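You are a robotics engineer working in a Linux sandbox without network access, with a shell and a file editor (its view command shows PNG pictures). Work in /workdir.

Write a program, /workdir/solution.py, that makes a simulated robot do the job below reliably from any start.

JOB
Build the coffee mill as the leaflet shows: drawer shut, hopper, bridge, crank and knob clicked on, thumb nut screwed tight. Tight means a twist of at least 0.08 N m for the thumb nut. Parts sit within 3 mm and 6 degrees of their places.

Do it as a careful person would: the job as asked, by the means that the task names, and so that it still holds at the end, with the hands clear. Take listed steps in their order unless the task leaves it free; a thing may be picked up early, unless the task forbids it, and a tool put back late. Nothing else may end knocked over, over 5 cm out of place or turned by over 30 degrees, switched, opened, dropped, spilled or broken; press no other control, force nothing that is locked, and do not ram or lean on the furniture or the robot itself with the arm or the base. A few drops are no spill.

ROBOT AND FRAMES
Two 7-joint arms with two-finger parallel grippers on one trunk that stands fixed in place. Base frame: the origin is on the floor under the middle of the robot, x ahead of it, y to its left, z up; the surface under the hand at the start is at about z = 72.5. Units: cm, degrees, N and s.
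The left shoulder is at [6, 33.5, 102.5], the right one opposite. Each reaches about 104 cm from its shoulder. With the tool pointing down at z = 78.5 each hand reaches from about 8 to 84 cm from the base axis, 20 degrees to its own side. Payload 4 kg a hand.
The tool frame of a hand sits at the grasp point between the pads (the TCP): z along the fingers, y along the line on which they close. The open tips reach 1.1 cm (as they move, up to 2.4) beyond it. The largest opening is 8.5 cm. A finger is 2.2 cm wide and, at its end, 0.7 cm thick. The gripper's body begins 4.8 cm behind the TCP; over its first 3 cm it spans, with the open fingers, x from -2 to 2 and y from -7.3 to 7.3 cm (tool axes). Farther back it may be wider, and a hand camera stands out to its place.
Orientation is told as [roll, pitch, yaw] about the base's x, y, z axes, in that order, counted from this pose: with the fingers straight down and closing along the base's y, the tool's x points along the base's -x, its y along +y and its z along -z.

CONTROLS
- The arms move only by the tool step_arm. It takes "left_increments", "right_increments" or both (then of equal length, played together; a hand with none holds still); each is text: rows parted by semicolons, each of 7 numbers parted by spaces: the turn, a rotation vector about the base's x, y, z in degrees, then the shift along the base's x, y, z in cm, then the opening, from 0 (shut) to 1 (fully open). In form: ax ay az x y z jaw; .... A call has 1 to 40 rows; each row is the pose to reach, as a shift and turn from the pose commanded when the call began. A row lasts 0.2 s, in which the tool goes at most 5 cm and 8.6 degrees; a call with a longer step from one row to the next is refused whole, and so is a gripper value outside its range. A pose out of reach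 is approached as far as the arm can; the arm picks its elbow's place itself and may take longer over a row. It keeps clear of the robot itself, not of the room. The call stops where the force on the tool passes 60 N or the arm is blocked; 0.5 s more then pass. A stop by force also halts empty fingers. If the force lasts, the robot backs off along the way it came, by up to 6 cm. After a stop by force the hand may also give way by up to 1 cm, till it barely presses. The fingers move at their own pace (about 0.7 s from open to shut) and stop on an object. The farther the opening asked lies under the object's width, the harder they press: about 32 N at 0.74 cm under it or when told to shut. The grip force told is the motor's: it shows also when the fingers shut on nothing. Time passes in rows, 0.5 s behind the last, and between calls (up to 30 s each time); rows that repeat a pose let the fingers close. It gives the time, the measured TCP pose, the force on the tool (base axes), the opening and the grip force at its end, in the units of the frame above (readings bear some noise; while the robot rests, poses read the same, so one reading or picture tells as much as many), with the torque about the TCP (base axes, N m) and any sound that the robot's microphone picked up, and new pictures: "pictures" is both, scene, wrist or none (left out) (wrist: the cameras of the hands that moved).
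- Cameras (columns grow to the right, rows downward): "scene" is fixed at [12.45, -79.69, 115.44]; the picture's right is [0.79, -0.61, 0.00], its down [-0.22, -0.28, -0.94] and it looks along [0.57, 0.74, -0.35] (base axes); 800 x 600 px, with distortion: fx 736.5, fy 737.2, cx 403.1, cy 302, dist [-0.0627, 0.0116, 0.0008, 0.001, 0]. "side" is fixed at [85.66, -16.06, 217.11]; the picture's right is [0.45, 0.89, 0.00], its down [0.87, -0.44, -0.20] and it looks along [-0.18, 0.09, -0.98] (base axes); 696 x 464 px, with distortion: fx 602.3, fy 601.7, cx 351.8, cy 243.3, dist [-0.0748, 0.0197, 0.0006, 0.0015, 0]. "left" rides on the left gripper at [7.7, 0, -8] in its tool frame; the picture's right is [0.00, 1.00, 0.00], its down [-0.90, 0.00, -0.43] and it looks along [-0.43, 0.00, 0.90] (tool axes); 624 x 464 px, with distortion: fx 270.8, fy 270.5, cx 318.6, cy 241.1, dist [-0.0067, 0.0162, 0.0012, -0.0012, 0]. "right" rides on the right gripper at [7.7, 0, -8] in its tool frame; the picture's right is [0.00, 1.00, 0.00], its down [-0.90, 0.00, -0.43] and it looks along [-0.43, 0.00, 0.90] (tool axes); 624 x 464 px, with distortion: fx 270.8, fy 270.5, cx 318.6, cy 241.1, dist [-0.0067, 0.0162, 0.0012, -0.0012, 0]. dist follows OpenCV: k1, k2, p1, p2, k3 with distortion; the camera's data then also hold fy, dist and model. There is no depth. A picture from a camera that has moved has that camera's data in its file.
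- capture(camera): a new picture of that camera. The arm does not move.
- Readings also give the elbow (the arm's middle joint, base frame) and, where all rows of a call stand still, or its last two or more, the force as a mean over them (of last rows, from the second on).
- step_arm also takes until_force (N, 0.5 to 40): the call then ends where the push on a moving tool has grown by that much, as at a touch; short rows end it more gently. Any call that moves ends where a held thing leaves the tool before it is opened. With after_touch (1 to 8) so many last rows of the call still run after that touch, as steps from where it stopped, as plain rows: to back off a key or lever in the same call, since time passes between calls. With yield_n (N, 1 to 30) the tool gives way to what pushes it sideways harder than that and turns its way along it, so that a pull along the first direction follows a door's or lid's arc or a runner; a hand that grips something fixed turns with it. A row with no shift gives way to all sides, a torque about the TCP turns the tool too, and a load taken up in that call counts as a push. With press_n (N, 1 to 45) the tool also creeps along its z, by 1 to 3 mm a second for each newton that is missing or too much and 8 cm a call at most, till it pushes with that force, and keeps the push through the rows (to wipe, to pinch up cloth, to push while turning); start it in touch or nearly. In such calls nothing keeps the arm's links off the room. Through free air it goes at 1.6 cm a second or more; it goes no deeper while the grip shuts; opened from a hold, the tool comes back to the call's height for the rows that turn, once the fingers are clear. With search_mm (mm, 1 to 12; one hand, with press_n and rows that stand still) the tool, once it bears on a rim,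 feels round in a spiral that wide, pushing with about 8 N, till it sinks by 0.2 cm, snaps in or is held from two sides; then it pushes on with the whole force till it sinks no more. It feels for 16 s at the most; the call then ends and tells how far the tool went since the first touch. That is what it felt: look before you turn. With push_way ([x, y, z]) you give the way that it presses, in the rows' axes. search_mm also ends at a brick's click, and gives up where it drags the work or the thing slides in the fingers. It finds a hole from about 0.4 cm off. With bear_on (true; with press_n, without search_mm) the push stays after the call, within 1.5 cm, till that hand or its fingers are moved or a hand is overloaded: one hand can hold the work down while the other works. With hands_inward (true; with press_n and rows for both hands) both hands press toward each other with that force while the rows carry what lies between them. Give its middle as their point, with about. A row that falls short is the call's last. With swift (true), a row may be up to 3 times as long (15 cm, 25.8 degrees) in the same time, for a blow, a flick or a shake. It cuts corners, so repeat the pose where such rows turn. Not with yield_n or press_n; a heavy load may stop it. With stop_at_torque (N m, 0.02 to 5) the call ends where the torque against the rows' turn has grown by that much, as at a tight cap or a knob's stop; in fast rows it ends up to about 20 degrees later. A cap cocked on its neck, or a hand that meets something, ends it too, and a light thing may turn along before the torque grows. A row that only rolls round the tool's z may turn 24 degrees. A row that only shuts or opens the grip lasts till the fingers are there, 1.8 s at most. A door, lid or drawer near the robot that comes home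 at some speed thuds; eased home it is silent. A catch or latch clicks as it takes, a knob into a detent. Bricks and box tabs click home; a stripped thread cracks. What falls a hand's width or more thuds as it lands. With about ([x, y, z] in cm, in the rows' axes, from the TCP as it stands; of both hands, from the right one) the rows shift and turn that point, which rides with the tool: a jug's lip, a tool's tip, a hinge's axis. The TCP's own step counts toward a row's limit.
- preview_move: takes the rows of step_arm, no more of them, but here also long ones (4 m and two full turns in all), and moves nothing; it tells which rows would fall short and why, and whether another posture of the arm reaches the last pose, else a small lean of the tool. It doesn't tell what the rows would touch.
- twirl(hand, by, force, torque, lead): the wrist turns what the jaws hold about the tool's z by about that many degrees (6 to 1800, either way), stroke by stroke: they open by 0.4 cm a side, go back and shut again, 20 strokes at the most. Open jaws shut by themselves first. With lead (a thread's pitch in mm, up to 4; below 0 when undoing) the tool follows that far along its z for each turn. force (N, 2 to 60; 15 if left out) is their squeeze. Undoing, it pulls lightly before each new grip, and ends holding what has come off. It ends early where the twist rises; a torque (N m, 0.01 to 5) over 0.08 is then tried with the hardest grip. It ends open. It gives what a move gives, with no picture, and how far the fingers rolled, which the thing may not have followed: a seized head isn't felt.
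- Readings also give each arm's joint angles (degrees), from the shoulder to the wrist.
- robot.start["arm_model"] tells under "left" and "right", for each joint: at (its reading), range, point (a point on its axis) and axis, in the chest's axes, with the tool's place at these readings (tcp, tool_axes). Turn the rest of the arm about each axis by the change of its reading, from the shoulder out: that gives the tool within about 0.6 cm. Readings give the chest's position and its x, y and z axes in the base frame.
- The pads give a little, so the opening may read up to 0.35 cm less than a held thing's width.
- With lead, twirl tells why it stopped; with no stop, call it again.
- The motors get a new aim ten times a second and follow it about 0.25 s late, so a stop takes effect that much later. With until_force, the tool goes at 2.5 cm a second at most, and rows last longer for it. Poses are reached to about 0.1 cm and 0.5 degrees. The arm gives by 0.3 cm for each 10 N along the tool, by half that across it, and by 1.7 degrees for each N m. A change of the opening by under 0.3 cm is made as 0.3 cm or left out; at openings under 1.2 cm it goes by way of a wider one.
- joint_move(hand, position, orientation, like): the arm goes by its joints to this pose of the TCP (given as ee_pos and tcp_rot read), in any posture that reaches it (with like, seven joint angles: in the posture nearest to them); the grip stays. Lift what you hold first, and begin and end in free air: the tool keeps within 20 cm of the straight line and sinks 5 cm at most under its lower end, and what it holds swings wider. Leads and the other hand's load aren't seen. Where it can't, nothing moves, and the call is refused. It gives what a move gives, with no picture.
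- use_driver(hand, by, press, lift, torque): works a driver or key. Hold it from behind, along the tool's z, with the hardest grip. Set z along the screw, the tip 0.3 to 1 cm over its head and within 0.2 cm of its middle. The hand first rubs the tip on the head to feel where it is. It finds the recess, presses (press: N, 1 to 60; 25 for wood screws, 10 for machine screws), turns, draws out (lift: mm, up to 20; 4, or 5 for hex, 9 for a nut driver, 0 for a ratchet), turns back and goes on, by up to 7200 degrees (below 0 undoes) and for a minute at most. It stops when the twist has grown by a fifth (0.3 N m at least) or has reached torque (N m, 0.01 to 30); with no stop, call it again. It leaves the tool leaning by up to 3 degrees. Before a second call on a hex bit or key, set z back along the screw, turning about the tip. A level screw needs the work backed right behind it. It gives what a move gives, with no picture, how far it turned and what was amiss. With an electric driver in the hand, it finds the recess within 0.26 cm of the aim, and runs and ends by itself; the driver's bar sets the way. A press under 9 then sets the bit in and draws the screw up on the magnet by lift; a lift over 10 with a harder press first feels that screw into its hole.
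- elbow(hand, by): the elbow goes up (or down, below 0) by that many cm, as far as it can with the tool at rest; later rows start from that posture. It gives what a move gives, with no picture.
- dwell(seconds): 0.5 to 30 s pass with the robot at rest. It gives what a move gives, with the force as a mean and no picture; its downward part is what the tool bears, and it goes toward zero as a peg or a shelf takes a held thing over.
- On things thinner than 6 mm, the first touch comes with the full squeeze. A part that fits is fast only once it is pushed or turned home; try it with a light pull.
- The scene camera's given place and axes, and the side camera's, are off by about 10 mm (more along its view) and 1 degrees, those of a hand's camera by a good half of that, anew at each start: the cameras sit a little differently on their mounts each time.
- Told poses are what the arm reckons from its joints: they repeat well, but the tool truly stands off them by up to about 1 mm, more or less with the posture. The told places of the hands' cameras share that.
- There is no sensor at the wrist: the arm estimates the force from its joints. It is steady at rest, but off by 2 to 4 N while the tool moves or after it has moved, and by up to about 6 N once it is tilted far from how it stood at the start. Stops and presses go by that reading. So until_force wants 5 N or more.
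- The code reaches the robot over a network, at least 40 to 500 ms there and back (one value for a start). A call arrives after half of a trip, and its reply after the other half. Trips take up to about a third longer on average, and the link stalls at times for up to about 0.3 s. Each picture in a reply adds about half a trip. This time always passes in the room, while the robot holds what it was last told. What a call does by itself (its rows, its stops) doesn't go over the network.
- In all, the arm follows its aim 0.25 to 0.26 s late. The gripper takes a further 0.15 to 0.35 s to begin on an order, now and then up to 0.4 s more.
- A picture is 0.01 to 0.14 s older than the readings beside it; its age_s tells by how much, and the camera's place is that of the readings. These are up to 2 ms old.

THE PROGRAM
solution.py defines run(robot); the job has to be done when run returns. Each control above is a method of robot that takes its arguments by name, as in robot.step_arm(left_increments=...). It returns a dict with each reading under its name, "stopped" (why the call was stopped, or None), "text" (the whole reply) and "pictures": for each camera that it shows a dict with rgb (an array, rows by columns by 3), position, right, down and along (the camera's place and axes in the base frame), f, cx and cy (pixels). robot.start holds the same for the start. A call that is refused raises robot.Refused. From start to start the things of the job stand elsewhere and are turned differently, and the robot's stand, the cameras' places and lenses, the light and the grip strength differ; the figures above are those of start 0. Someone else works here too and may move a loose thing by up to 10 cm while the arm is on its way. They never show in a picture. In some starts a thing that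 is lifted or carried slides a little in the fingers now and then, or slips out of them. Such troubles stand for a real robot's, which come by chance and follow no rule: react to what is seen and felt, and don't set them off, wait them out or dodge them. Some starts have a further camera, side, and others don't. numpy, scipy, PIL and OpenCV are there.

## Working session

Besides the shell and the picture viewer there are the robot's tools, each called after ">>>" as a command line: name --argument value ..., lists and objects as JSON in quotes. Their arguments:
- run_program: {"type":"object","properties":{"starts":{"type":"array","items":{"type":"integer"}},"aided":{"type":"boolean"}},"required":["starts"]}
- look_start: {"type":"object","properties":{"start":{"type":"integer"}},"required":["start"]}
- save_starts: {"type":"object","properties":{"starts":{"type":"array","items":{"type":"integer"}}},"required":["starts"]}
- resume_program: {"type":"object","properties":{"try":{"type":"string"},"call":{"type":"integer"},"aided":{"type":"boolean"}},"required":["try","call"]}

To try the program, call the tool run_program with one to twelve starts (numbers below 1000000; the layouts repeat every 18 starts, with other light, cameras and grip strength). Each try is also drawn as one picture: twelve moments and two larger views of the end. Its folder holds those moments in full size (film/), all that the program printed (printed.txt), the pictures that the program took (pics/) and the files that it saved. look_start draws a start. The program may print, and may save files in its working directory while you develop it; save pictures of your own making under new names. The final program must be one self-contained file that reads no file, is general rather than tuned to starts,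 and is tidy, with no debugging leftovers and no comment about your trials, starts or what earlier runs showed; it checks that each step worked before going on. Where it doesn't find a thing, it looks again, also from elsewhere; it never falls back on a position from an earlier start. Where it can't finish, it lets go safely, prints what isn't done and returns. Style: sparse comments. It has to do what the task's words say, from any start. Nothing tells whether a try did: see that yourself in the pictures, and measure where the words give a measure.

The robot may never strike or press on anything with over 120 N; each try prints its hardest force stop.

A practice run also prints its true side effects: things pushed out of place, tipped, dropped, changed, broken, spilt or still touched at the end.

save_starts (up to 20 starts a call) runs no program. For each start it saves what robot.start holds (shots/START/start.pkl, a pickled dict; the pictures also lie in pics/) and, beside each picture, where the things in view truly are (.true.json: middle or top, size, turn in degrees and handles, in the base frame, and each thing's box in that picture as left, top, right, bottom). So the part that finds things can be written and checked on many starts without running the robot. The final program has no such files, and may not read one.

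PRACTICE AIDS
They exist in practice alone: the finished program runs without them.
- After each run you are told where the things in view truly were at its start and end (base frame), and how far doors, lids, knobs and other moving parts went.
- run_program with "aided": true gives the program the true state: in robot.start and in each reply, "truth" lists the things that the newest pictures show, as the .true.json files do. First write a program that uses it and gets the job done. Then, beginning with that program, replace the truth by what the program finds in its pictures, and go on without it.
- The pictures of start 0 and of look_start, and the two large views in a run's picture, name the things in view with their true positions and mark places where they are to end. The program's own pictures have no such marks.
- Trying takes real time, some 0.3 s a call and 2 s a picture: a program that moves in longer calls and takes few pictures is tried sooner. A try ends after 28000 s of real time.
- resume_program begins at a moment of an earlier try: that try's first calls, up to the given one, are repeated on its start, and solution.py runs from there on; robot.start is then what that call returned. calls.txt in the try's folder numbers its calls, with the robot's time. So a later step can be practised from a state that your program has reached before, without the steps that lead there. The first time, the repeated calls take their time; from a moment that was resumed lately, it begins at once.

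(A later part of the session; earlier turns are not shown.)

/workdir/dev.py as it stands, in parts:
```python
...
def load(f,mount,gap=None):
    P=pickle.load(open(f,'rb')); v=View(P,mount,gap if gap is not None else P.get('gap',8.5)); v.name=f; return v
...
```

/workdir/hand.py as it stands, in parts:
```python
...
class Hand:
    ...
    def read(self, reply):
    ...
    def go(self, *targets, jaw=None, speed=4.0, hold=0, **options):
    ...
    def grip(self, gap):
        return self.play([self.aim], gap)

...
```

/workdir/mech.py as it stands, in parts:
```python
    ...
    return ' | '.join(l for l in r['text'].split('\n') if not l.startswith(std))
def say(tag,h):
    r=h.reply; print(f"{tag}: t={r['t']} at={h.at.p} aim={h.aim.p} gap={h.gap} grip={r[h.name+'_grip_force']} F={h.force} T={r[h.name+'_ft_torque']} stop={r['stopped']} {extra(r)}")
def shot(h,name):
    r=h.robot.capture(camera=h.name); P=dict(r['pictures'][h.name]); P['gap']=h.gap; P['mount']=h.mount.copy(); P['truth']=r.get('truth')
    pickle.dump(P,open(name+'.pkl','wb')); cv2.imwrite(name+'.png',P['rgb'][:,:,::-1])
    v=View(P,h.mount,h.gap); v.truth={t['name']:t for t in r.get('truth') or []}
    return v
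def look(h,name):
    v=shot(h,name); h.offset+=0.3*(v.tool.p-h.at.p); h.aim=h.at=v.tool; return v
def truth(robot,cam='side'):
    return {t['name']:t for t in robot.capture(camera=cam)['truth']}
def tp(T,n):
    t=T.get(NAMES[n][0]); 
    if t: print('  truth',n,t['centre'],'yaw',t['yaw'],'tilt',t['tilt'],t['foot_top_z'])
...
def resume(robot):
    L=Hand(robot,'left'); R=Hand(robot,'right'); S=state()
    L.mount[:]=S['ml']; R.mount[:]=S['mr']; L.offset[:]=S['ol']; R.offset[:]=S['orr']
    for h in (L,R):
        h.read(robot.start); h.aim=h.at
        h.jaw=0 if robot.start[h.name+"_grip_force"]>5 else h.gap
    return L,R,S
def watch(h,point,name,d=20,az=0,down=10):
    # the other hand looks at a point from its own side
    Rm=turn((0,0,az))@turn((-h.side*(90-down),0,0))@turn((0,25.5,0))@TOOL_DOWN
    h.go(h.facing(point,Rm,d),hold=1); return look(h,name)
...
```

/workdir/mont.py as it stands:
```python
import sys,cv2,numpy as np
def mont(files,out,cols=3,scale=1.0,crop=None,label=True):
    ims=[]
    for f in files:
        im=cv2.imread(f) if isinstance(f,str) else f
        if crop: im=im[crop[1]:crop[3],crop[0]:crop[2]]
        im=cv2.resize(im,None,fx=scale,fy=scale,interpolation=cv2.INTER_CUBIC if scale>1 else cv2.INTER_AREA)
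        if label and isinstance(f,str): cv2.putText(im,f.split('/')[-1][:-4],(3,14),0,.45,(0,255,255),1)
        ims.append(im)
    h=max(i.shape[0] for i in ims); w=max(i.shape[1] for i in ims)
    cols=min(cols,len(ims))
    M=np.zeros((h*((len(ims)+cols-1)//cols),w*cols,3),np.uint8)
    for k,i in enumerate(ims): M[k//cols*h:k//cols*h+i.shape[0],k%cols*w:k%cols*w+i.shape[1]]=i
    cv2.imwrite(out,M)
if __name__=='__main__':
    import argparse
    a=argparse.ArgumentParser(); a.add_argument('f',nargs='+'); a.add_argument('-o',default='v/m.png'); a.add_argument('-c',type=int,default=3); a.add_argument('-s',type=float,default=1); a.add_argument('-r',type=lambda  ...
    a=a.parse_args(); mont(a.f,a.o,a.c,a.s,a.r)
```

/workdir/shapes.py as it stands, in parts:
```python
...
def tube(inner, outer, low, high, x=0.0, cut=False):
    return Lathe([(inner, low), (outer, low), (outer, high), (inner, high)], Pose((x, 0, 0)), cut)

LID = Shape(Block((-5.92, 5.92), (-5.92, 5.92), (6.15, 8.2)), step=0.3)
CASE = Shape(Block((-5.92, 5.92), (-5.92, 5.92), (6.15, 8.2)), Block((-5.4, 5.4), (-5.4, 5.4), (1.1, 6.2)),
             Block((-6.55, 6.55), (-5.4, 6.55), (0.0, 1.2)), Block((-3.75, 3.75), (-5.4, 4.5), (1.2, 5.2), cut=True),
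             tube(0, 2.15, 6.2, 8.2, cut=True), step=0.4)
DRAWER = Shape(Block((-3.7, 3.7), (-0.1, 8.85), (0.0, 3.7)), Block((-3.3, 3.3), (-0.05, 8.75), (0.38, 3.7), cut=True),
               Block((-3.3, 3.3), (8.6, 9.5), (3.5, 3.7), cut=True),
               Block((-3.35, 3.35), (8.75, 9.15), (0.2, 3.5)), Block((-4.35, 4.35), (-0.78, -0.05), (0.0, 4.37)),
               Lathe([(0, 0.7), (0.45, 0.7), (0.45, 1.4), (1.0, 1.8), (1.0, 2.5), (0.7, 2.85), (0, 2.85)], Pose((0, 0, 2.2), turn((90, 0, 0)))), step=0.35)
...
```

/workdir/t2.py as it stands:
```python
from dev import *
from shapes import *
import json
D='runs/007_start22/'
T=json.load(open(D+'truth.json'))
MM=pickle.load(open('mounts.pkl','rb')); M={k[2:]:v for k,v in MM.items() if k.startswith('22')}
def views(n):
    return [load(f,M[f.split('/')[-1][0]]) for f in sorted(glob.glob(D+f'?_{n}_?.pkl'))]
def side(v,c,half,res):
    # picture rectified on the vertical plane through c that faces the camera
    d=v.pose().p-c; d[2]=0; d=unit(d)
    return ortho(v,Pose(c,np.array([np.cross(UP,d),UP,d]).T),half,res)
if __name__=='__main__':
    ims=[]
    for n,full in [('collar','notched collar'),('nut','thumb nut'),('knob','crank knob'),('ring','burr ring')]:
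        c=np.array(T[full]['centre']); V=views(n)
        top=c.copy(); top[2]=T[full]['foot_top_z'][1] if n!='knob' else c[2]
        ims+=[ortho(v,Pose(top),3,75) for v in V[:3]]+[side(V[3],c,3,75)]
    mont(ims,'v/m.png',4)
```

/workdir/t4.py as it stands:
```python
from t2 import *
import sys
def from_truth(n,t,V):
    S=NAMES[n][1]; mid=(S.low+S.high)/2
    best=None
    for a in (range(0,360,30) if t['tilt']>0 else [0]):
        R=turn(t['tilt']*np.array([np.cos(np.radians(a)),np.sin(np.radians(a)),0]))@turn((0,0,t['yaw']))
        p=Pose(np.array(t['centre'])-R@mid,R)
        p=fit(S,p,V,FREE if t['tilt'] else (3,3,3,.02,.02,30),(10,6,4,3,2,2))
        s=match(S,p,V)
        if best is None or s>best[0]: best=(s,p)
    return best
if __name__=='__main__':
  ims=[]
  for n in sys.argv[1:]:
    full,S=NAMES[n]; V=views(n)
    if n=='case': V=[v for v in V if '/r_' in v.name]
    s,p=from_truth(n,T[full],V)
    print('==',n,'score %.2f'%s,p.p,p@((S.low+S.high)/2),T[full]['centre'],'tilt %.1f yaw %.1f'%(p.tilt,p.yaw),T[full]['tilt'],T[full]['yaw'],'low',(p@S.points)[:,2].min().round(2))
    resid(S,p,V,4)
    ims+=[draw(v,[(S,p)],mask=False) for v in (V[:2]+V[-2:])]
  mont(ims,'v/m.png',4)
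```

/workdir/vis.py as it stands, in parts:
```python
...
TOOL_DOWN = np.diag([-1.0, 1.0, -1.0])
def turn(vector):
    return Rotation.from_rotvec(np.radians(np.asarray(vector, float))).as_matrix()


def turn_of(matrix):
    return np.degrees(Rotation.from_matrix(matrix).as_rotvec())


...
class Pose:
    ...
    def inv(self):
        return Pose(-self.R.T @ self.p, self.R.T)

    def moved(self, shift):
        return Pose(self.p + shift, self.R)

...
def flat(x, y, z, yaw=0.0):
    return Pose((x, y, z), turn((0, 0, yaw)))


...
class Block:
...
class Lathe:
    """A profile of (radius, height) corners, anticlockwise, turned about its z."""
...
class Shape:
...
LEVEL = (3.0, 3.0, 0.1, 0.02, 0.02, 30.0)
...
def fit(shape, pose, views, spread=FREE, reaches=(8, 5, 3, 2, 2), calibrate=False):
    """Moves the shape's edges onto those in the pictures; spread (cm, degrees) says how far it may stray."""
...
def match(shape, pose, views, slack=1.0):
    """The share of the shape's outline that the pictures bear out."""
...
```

View /workdir/v/m.png

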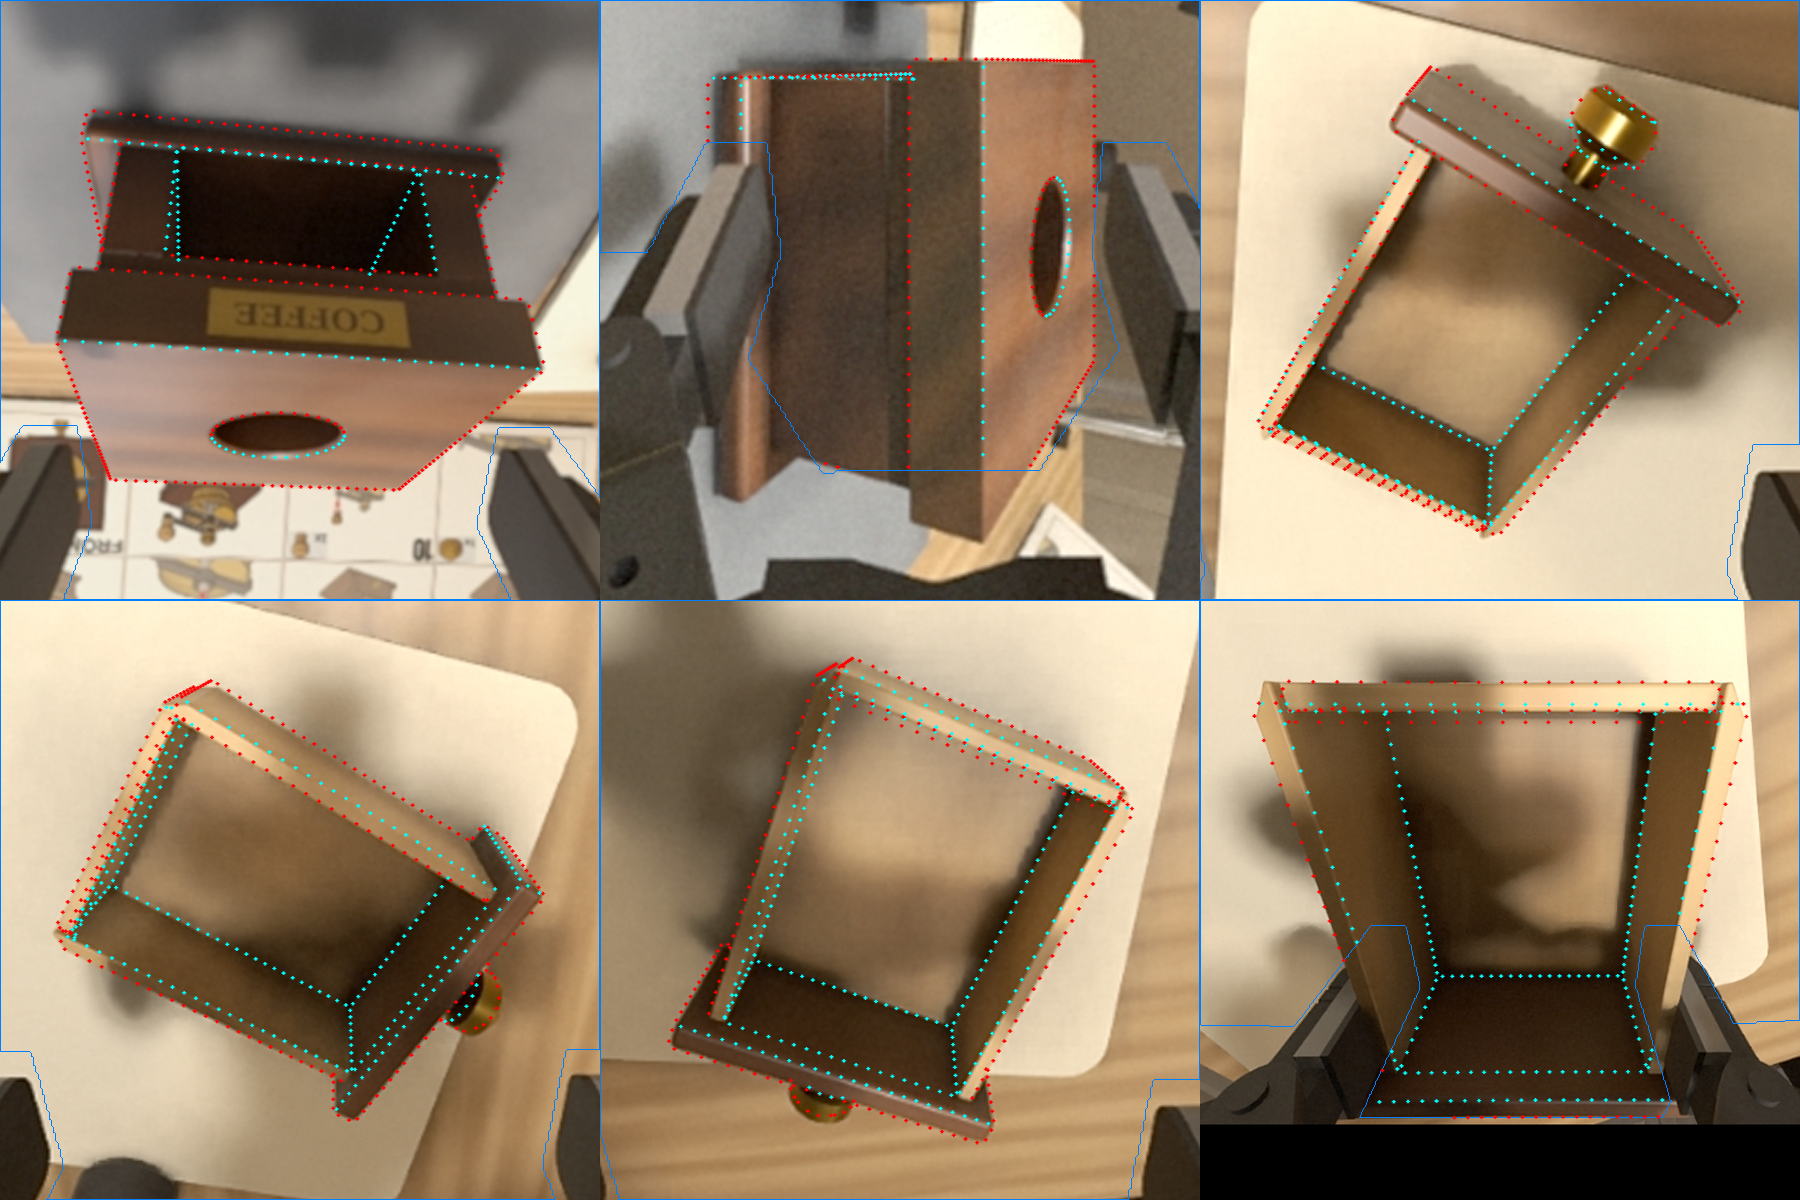

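```bash
cd /workdir; python3 - <<'E'
s=open('shapes.py').read()
i=s.index('DRAWER ='); j=s.index('RING =')
s=s[:i]+'''DRAWER = Shape(Block((-3.7, 3.7), (-0.1, 8.8), (0.0, 3.72)), Block((-3.3, 3.3), (-0.05, 8.8), (0.38, 3.72), cut=True),
               Block((-3.35, 3.35), (8.76, 9.13), (0.2, 3.54)), Block((-4.34, 4.34), (-0.76, -0.06), (0.0, 4.35)),
               Lathe([(0, 0.7), (0.4, 0.7), (0.4, 1.5), (1.0, 1.85), (1.0, 2.55), (0.7, 2.9), (0, 2.9)], Pose((0, 0, 2.2), turn((90, 0, 0)))), step=0.35)
'''+s[j:]
s=s.replace("Block((-6.55, 6.55), (-5.4, 6.55), (0.0, 1.2))","Block((-6.5, 6.5), (-5.4, 6.5), (0.0, 1.2))").replace("tube(0, 2.15, 6.2, 8.2, cut=True)","tube(0, 2.18, 6.2, 8.2, cut=True)").replace("Block((-3.75, 3.75), (-5.4, 4.5)","Block((-3.77, 3.77), (-5.4, 4.5)")
open('shapes.py','w').write(s)
E
python3 t4.py ring collar nut knob | cut -c1-150
```

```text
== ring score 0.38 [42.805 22.871 73.242] [42.805 22.871 74.742] [42.8, 22.7, 74.8] tilt 0.0 yaw 44.6 0 5.0 low 73.24
0 90 clear 0.66 pt [1.3 0.  0. ] move [ 0.061 -0.     0.002] rms 0.49
1 80 clear 0.75 pt [0.73 1.99 0.  ] move [-0.025 -0.068  0.032] rms 0.44
2 90 clear 0.74 pt [0.81 1.96 0.1 ] move [0.002 0.004 0.   ] rms 0.26
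3 268 clear 0.87 pt [2.12 0.   3.  ] move [-0.015  0.     0.014] rms 0.43
4 220 clear 0.85 pt [1.75 0.   3.  ] move [ 0.002 -0.    -0.003] rms 0.42
== collar score 0.43 [ 54.291 -27.06   73.258] [ 54.291 -27.06   73.658] [54.2, -27.0, 73.7] tilt 0.0 yaw -154.7 0 -156.0 low 73.26
0 40 clear 0.56 pt [0.04 0.6  0.  ] move [0.002 0.03  0.017] rms 0.37
1 83 clear 0.82 pt [1.53 0.   0.  ] move [-0.063 -0.     0.096] rms 0.27
2 30 clear 0.87 pt [0.93 1.21 0.08] move [-0.028 -0.036 -0.   ] rms 0.32
3 256 clear 0.89 pt [1.53 0.   0.8 ] move [-0.07   0.     0.052] rms 0.35
4 100 clear 0.86 pt [0.6 0.  0.8] move [0.014 0.    0.077] rms 0.29
== nut score 0.54 [ 39.98  -25.021  73.339] [ 39.98  -25.021  74.23 ] [39.8, -25.0, 74.2] tilt 0.0 yaw -47.3 0 -36.0 low 73.34
0 68 clear 0.83 pt [-1.11  0.51  0.  ] move [ 0.023 -0.011  0.071] rms 0.27
1 42 clear 0.82 pt [-1.06  0.61  0.08] move [ 0.034 -0.019 -0.   ] rms 0.32
2 204 clear 0.84 pt [1.22 0.   1.1 ] move [-0.064  0.     0.055] rms 0.30
3 116 clear 0.78 pt [-0.36  0.82  1.1 ] move [ 0.01  -0.023  0.008] rms 0.28
4 12 clear 0.94 pt [-0.33  0.81  1.19] move [ 0.001 -0.002 -0.001] rms 0.26
5 38 clear 0.87 pt [0.8  0.   1.45] move [0.005 0.    0.008] rms 0.23
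== knob score 0.37 [ 34.904 -20.605  73.326] [ 33.253 -21.059  73.685] [33.1, -21.0, 73.7] tilt 78.2 yaw 125.2 78 110.0 low 72.41
0 15 clear 0.76 pt [0.35 0.   0.  ] move [ 0.002  0.    -0.027] rms 0.28
1 91 clear 0.61 pt [-0.88  0.07  0.  ] move [-0.004  0.     0.009] rms 0.27
2 66 clear 0.71 pt [-0.87  0.11  0.08] move [ 0.009 -0.001 -0.   ] rms 0.32
3 59 clear 0.45 pt [-0.64 -0.61  1.4 ] move [ 0.027  0.026 -0.005] rms 0.25
4 24 clear 0.54 pt [-0.57 -0.75  1.46] move [0.017 0.022 0.03 ] rms 0.30
5 25 clear 0.59 pt [-1.21 -0.3   1.75] move [0.038 0.009 0.027] rms 0.30
6 32 clear 0.61 pt [-1.26 -0.17  1.82] move [0.023 0.003 0.007] rms 0.40
7 17 clear 0.71 pt [-1.4   0.23  2.3 ] move [ 0.085 -0.014  0.005] rms 0.26
8 32 clear 0.61 pt [-1.36  0.36  2.37] move [ 0.035 -0.01  -0.008] rms 0.38
9 14 clear 0.73 pt [1.3  0.   2.85] move [-0.068 -0.    -0.032] rms 0.32
10 32 clear 0.51 pt [1.25 0.16 2.91] move [-0.001 -0.    -0.001] rms 0.41
11 43 clear 0.56 pt [0.9  0.29 3.3 ] move [-0.03  -0.01  -0.042] rms 0.40
12 16 clear 0.35 pt [-0.77  0.44  3.32] move [ 0.014 -0.008 -0.04 ] rms 0.41
13 10 clear 0.37 pt [0.45 0.   3.5 ] move [-0.006 -0.    -0.033] rms 0.30
```

View /workdir/v/m.png

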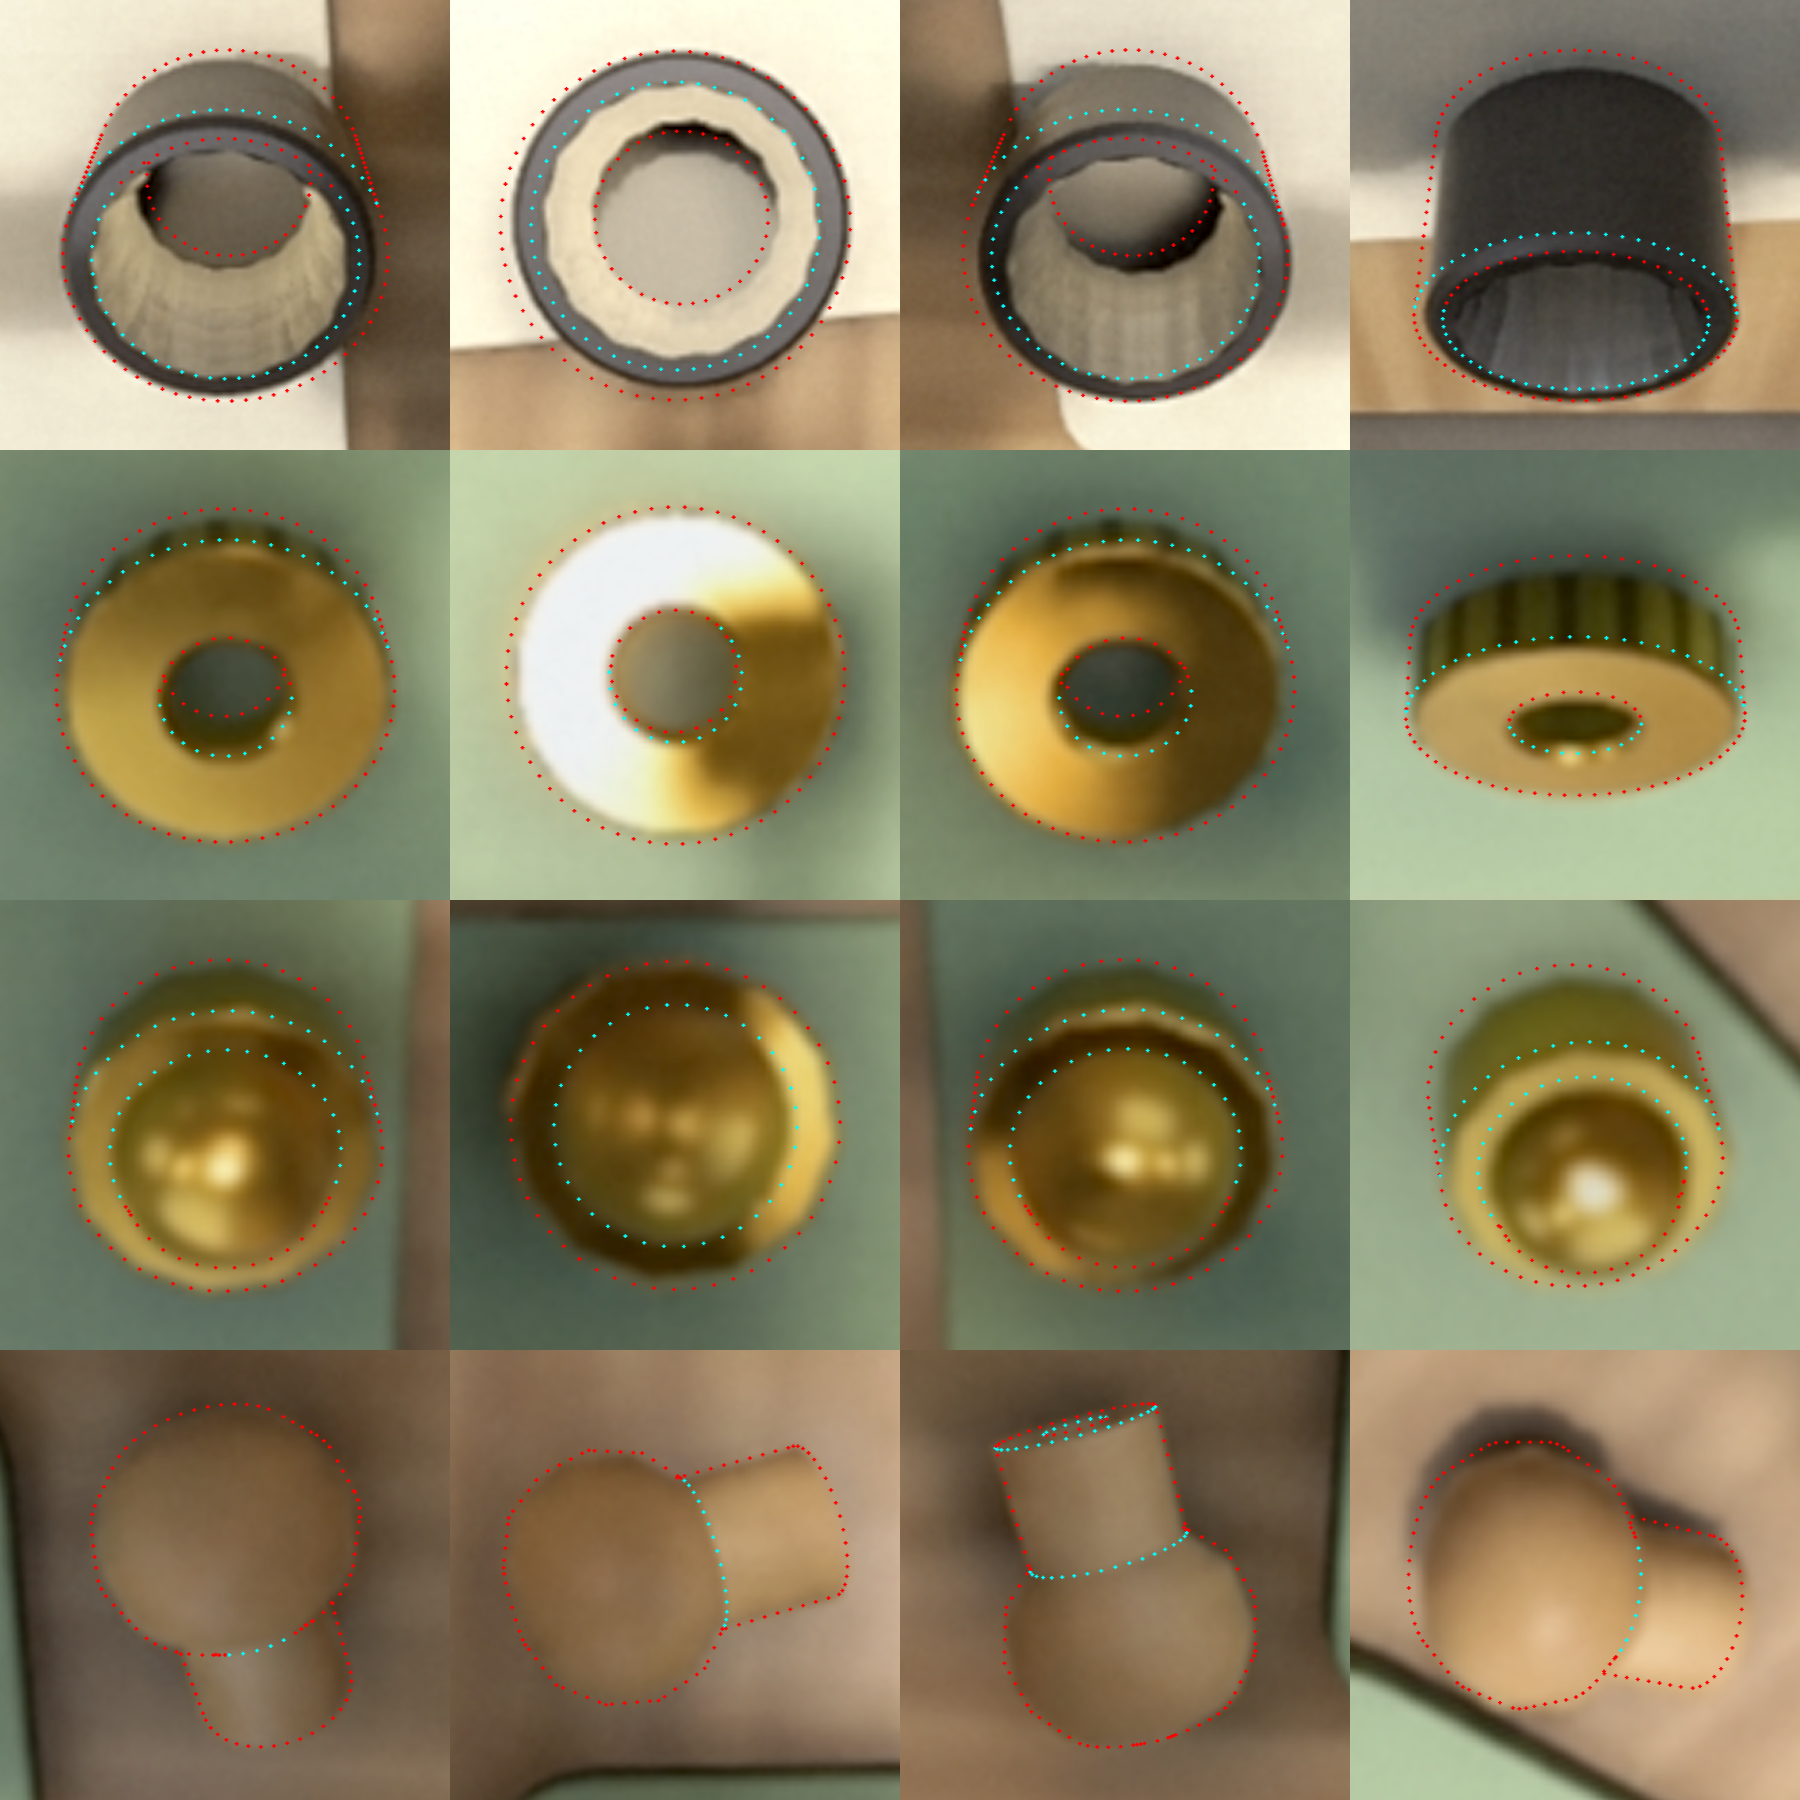

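```bash
cd /workdir; python3 - <<'E'
s=open('shapes.py').read()
i=s.index('RING ='); j=s.index('NAMES=')
s=s[:i]+'''RING = Shape(Lathe([(1.35, 0), (2.02, 0), (2.02, 3.0), (1.63, 3.0)]), step=0.2)
SPINDLE = Shape(Lathe([(0, 0), (0.35, 0), (0.35, 0.8), (1.27, 0.8), (1.27, 1.3), (0.56, 3.3), (0.48, 3.3), (0.48, 8.8), (0.38, 8.8), (0.38, 10.0), (0.29, 10.0), (0.29, 10.9), (0.18, 11.1), (0, 11.1)]), step=0.2)
HOPPER = Shape(Lathe([(2.1, 0), (3.0, 0), (3.0, 0.3), (2.5, 0.4), (2.5, 1.0), (3.4, 1.8), (4.05, 2.9), (4.35, 4.0), (4.15, 4.0), (3.85, 2.9), (3.2, 1.9), (2.1, 1.0)]), step=0.3)
BRIDGE = Shape(Block((-4.9, 4.9), (-0.63, 0.63), (0.7, 1.4)), tube(0, 1.02, 0.4, 2.1), tube(0, 0.6, 0.4, 2.1, cut=True),
               Block((-4.9, -4.5), (-0.63, 0.63), (0, 0.8)), Block((4.5, 4.9), (-0.63, 0.63), (0, 0.8)), step=0.2)
COLLAR = Shape(tube(0.6, 1.46, 0, 0.8), step=0.15)
CRANK = Shape(tube(0.46, 0.96, 0, 1.1), Block((0.7, 7.3), (-0.53, 0.53), (0.3, 0.9)), tube(0, 0.74, 0, 1.0, 7.8), tube(0, 0.3, 0.9, 2.2, 7.8), step=0.2)
NUT = Shape(Lathe([(0, 0), (1.17, 0), (1.17, 1.15), (0.86, 1.15), (0.76, 1.45), (0.48, 1.7), (0, 1.8)]), step=0.15)
KNOB = Shape(Lathe([(0.35, 0), (0.86, 0), (0.86, 1.4), (1.2, 1.75), (1.36, 2.3), (1.24, 2.85), (0.92, 3.25), (0.45, 3.47), (0, 3.5), (0, 1.3), (0.35, 1.3)]), step=0.15)
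'''+s[j:]
open('shapes.py','w').write(s)
E
python3 t4.py spindle hopper bridge crank | cut -c1-150
```

```text
== spindle score 0.61 [63.294  9.63  73.846] [63.294  9.63  79.396] [63.3, 9.6, 79.1] tilt 0.0 yaw -85.2 0 -86.0 low 73.85
3 72 clear 0.86 pt [-1.25 -0.2   0.8 ] move [ 0.042  0.007 -0.046] rms 0.34
4 16 clear 0.96 pt [-1.26 -0.17  0.92] move [-0.007 -0.001  0.   ] rms 0.23
5 81 clear 0.83 pt [1.27 0.   1.3 ] move [-0.018 -0.    -0.002] rms 0.27
6 44 clear 0.95 pt [1.2  0.32 1.39] move [0.003 0.001 0.001] rms 0.23
7 59 clear 0.81 pt [0.56 0.   3.3 ] move [-0.081 -0.    -0.081] rms 0.25
8 38 clear 0.92 pt [0.48 0.   3.3 ] move [-0.005 -0.    -0.084] rms 0.24
9 224 clear 0.82 pt [-0.48  0.    3.4 ] move [-0.002  0.     0.   ] rms 0.28
10 58 clear 0.65 pt [0.48 0.   8.8 ] move [ 0.002  0.    -0.   ] rms 0.39
11 34 clear 0.61 pt [0.38 0.   8.8 ] move [0.033 0.    0.021] rms 0.46
12 60 clear 0.89 pt [-0.38  0.05  8.9 ] move [ 0.019 -0.003 -0.   ] rms 0.37
13 48 clear 0.60 pt [ 0.38  0.   10.  ] move [-0.045 -0.    -0.004] rms 0.42
14 41 clear 0.61 pt [ 0.29  0.   10.  ] move [0.01 0.   0.02] rms 0.42
15 50 clear 0.85 pt [-0.29  0.04 10.09] move [ 0.008 -0.001 -0.   ] rms 0.38
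16 21 clear 0.83 pt [ 0.29  0.   10.9 ] move [-0.04  -0.    -0.007] rms 0.36
18 54 clear 0.68 pt [ 0.18  0.   11.1 ] move [ 0.008  0.    -0.034] rms 0.27
== hopper score 0.52 [ 43.154 -45.777  73.156] [ 43.183 -46.17   75.117] [43.1, -46.2, 75.1] tilt 11.3 yaw -0.2 14 4.0 low 72.57
0 100 clear 0.61 pt [2.1 0.  0. ] move [ 0.023 -0.     0.022] rms 0.39
1 28 clear 0.59 pt [1.37 2.67 0.  ] move [-0.035 -0.069  0.04 ] rms 0.45
3 26 clear 0.60 pt [1.1  2.79 0.3 ] move [-0.005 -0.014  0.011] rms 0.33
5 13 clear 0.74 pt [-0.3   2.48  0.4 ] move [ 0.006 -0.053  0.028] rms 0.49
9 16 clear 0.82 pt [-0.67  3.33  1.8 ] move [-0.002  0.011 -0.009] rms 0.27
10 8 clear 0.75 pt [-0.45  3.45  1.94] move [ 0.001 -0.009  0.005] rms 0.23
11 11 clear 0.73 pt [-3.83  1.32  2.9 ] move [-0.009  0.003 -0.004] rms 0.33
12 16 clear 0.92 pt [-3.78  1.56  3.04] move [ 0.02  -0.008  0.006] rms 0.26
13 364 clear 0.94 pt [4.35 0.   4.  ] move [-0.021  0.     0.011] rms 0.37
14 348 clear 0.94 pt [4.15 0.   4.  ] move [0.079 0.    0.112] rms 0.42
17 161 clear 0.86 pt [2.1 0.  1. ] move [0.009 0.    0.119] rms 0.38
== bridge score 0.53 [60.195 24.196 73.1  ] [60.11  24.228 74.146] [60.1, 24.2, 74.0] tilt 4.9 yaw 147.8 5 148.0 low 72.68
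0 39 clear 0.77 pt [-4.8  -0.63  0.7 ] move [-0.    -0.005 -0.001] rms 0.40
1 156 clear 0.71 pt [-4.8  -0.63  1.4 ] move [-0.    -0.015 -0.03 ] rms 0.31
2 81 clear 0.83 pt [-4.8   0.63  0.7 ] move [0.    0.009 0.038] rms 0.16
3 162 clear 0.74 pt [-4.8   0.63  1.4 ] move [ 0.     0.014 -0.174] rms 0.23
4 12 clear 0.67 pt [-4.9  -0.52  0.7 ] move [-0.01   0.     0.032] rms 0.14
6 24 clear 0.79 pt [-4.9  -0.52  1.4 ] move [ 0.003  0.    -0.118] rms 0.86
7 24 clear 0.95 pt [ 4.9  -0.52  1.4 ] move [ 0.006  0.    -0.055] rms 0.20
9 9 clear 0.49 pt [-4.9   0.63  0.82] move [0.022 0.009 0.   ] rms 0.18
100 23 clear 0.63 pt [0.85 0.57 0.4 ] move [-0.011 -0.007 -0.038] rms 0.38
101 52 clear 0.88 pt [-0.39  0.94  0.51] move [0. 0. 0.] rms 0.30
102 128 clear 0.74 pt [1.02 0.   2.1 ] move [ 0.028  0.    -0.032] rms 0.32
200 26 clear 0.63 pt [-0.53  0.29  0.4 ] move [-0.055  0.03   0.023] rms 0.31
201 76 clear 0.81 pt [0.6 0.  2.1] move [ 0.016  0.    -0.01 ] rms 0.39
304 12 clear 0.96 pt [-4.9  -0.52  0.  ] move [ 0.041  0.    -0.047] rms 0.15
306 12 clear 0.64 pt [-4.9  -0.52  0.8 ] move [-0.019 -0.    -0.041] rms 0.16
308 8 clear 0.71 pt [-4.9  -0.63  0.1 ] move [-0.012 -0.011 -0.   ] rms 0.16
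309 12 clear 0.71 pt [-4.9   0.63  0.1 ] move [0.032 0.025 0.   ] rms 0.18
311 12 clear 0.76 pt [-4.5   0.63  0.1 ] move [-0.02   0.036  0.   ] rms 0.24
409 12 clear 0.44 pt [4.5  0.63 0.1 ] move [-0.001  0.034  0.   ] rms 0.11
411 8 clear 0.75 pt [4.9  0.63 0.1 ] move [0.009 0.03  0.   ] rms 0.10
== crank score 0.56 [ 58.831 -40.07   73.485] [ 62.244 -41.943  74.131] [62.1, -41.9, 74.1] tilt 8.2 yaw -27.7 6 -27.0 low 72.47
0 18 clear 0.58 pt [0.46 0.   0.  ] move [-0.     0.    -0.003] rms 0.38
1 43 clear 0.89 pt [-0.78  0.56  0.  ] move [-0.004  0.003  0.02 ] rms 0.32
2 43 clear 0.87 pt [-0.68  0.68  0.09] move [-0.005  0.005  0.   ] rms 0.41
3 120 clear 0.80 pt [0.96 0.   1.1 ] move [ 0.01   0.    -0.014] rms 0.30
4 56 clear 0.87 pt [0.46 0.   1.1 ] move [-0.014  0.    -0.032] rms 0.33
100 32 clear 0.88 pt [ 1.   -0.53  0.3 ] move [-0.    -0.089 -0.011] rms 0.16
101 130 clear 0.84 pt [ 0.8  -0.53  0.9 ] move [-0.    -0.044 -0.063] rms 0.27
102 99 clear 0.72 pt [0.8  0.53 0.3 ] move [0.    0.04  0.081] rms 0.21
103 131 clear 0.84 pt [1.   0.53 0.9 ] move [ 0.     0.044 -0.158] rms 0.32
200 24 clear 0.73 pt [7.55 0.7  0.  ] move [ 0.008 -0.023  0.02 ] rms 0.25
201 32 clear 0.85 pt [7.61 0.71 0.1 ] move [-0.006  0.021  0.   ] rms 0.40
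202 83 clear 0.69 pt [8.31 0.54 1.  ] move [0.02  0.021 0.012] rms 0.29
301 56 clear 0.45 pt [7.72 0.29 0.99] move [-0.003  0.013  0.   ] rms 0.25
302 48 clear 0.59 pt [8.1 0.  2.2] move [-0.    -0.    -0.033] rms 0.37
```

View /workdir/v/m.png

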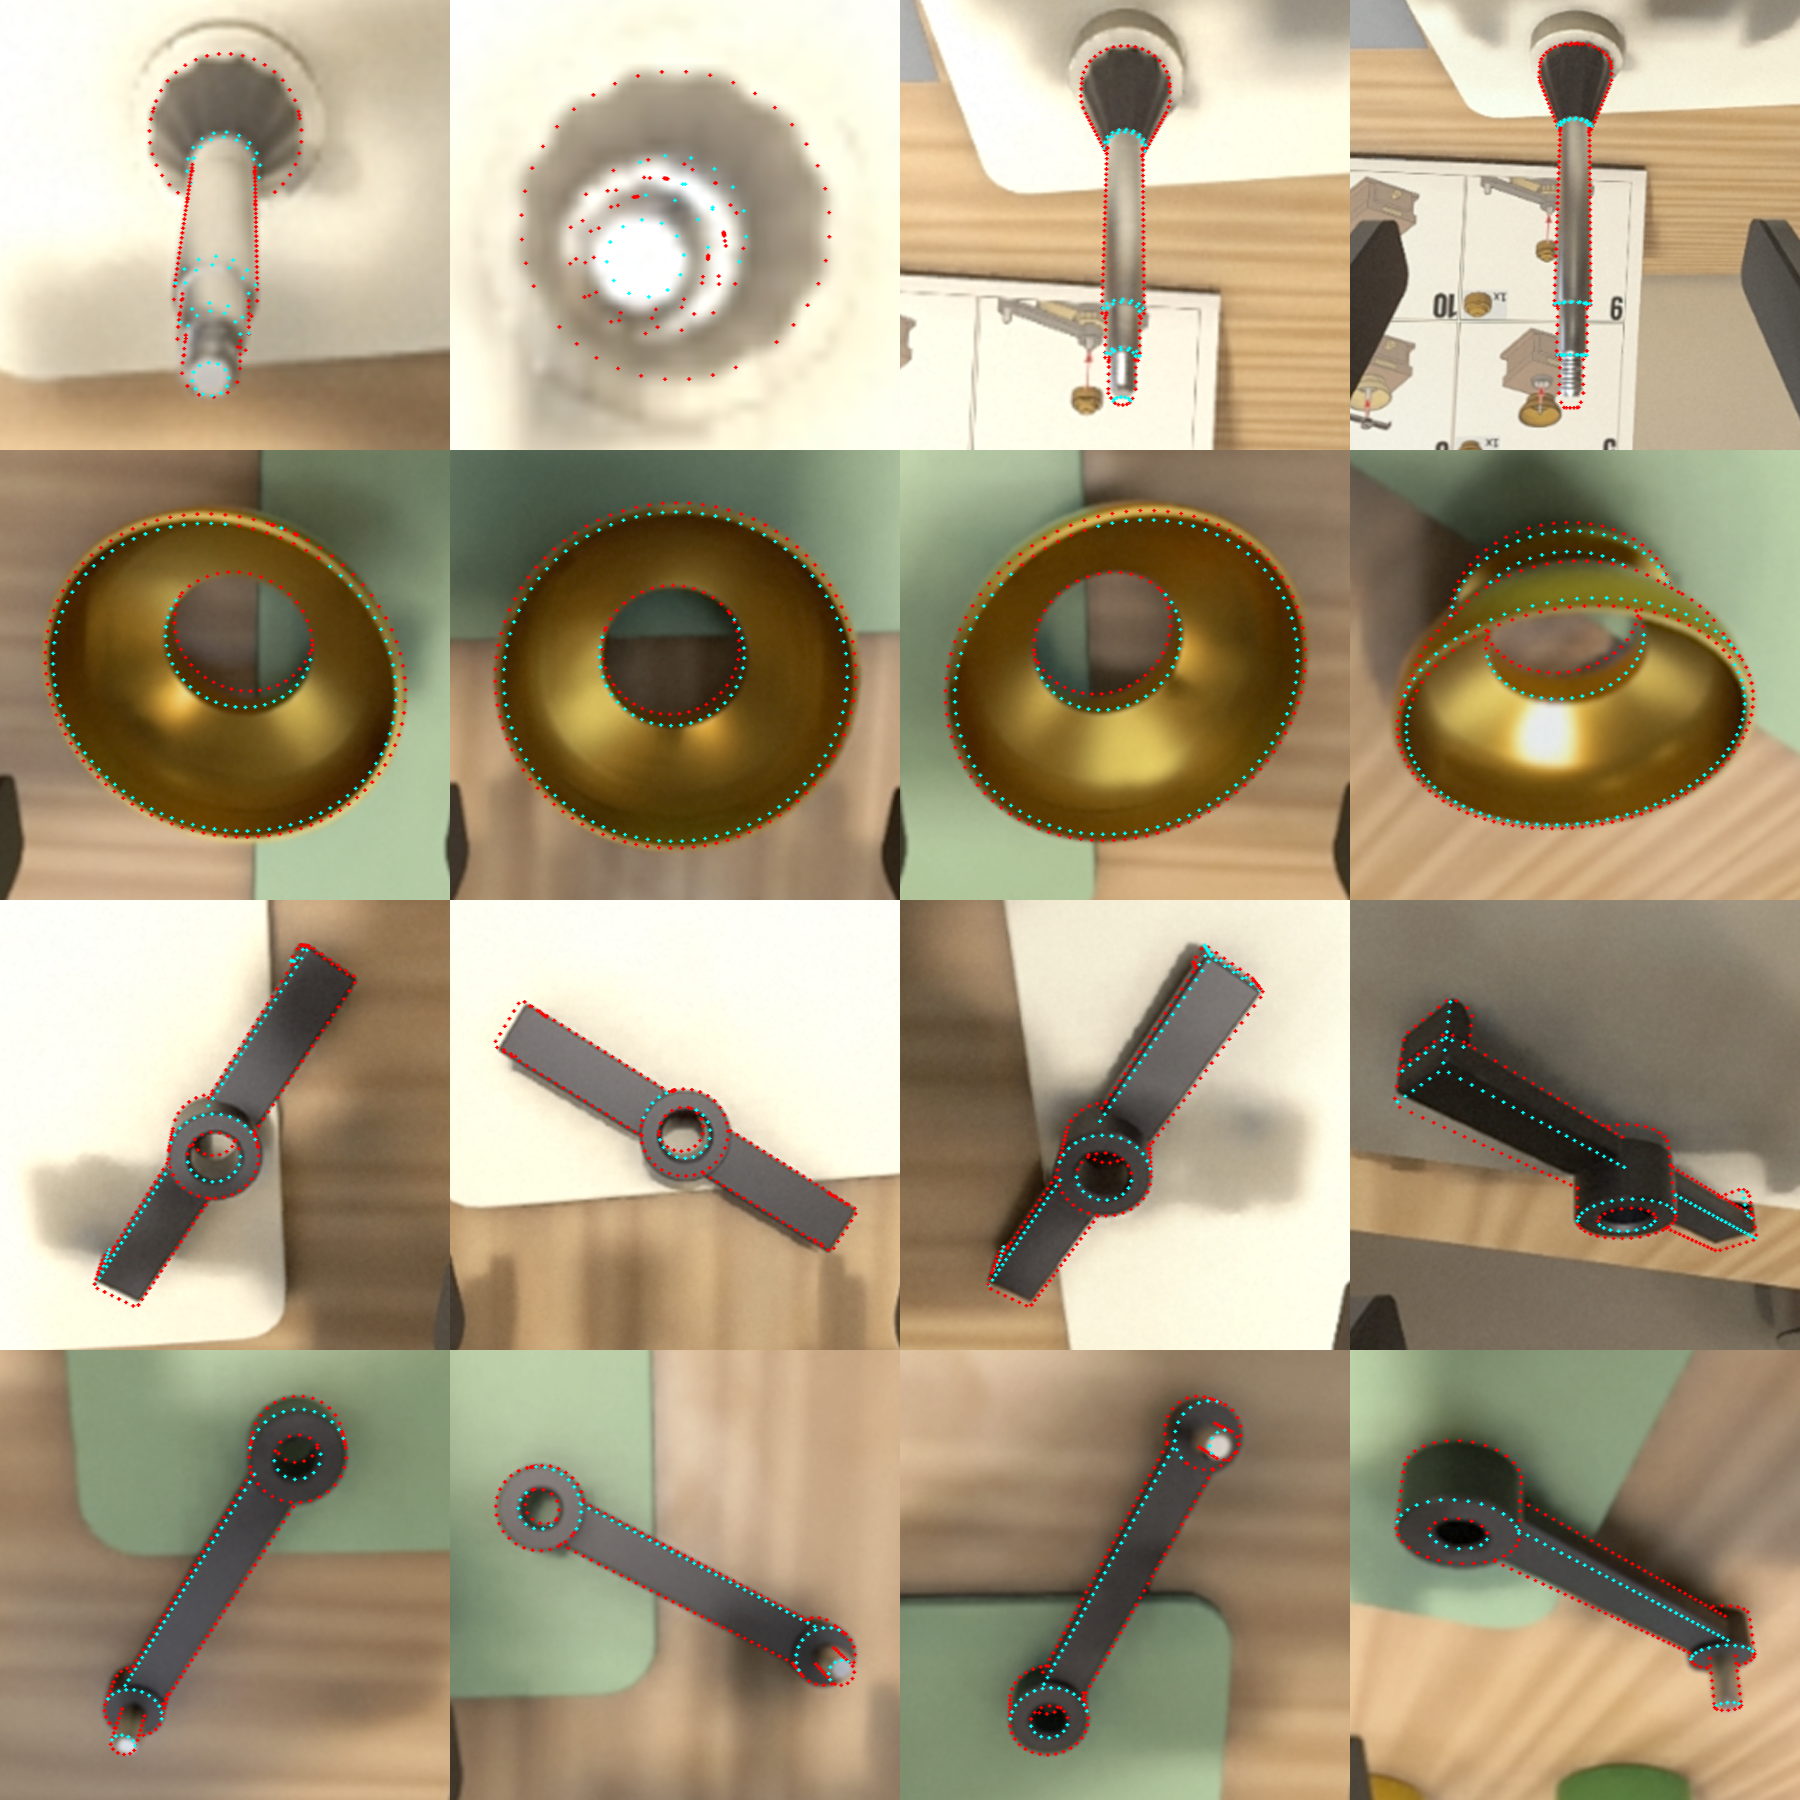

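```bash
cd /workdir; python3 - <<'E'
import pickle
from vis import *
S=pickle.load(open('state.pkl','rb')); M=pickle.load(open('mounts.pkl','rb'))
S['ml']=M['27l']; S['mr']=M['27r']
from dev import *
from shapes import *
V=[load(f'runs/009_start27/case_{k}.pkl',S['ml']) for k in range(2)]
S['case']=fit(LID,flat(58,-4,72.5,-90),V,LEVEL); print(S['case'].p,S['case'].yaw)
pickle.dump(S,open('state.pkl','wb'))
E
sed -i "s/^def say(tag,h):/def say(tag,h):/; s/stop={r\['stopped'\]} {extra(r)}/{extra(r)[:260]}/" mech.py
cat > solution.py <<'E'
import sys; sys.path.insert(0,'/workdir')
from mech import *
def run(robot):
    L,R,S=resume(robot); T=S['T']; case=S['case']; case.p[2]=72.5
    v=look(L,'hold'); inh=S['inh']
    p=fit(DRAWER,v.tool@inh.inv(),[v],(.1,.1,.1,1,1,1)); inh=p.inv()@v.tool; print('inhand',inh.p,turn_of(inh.R@S['inh'].R.T),match(DRAWER,p,[v]))
    at=lambda y,z=1.33: case@Pose((0,y,z))@inh
    L.go(at(-17.5,10.5)); L.go(at(-17.5),speed=2,hold=1); say('front',L); look(L,'front')
    watch(R,case@(0,-6,4),'w0',24,down=25)
    for y in (-15,-14,-13,-11.5,-10.0):
        L.go(at(y),speed=0.5,until_force=7); say(f'in {y}',L)
        if y in (-15,-13): shot(R,f'w{y}')
    shot(R,'w1'); Tn=truth(robot,'right'); tp(Tn,'case'); tp(Tn,'drawer')
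    L.grip(8.5); shot(R,'w2')
    L.go(L.aim.moved((0,0,5)),speed=2); say('up',L); shot(R,'w3')
    push=lambda y,z: case@Pose((0,y-2.9-1.1,z),turn((0,0,270))@TOOL_DOWN)
    L.go(push(-12,8.8)); L.grip(0); L.go(push(-12,4.6),speed=2); shot(R,'w4')
    for y in (-8,-6.5,-5.9,-5.6,-5.3,-5.0):
        L.go(push(y,4.6),speed=0.5,until_force=12); say(f'push {y}',L); Tn=truth(robot,'right'); tp(Tn,'case'); tp(Tn,'drawer')
    shot(R,'w5')
    L.go(push(-7,4.6),push(-7,14),speed=2); say('clear',L); shot(R,'w6')
    L.go(L.aim,jaw=8.5)
E
```

```text
[58.038 -3.957 72.45 ] -90.114093333703
```

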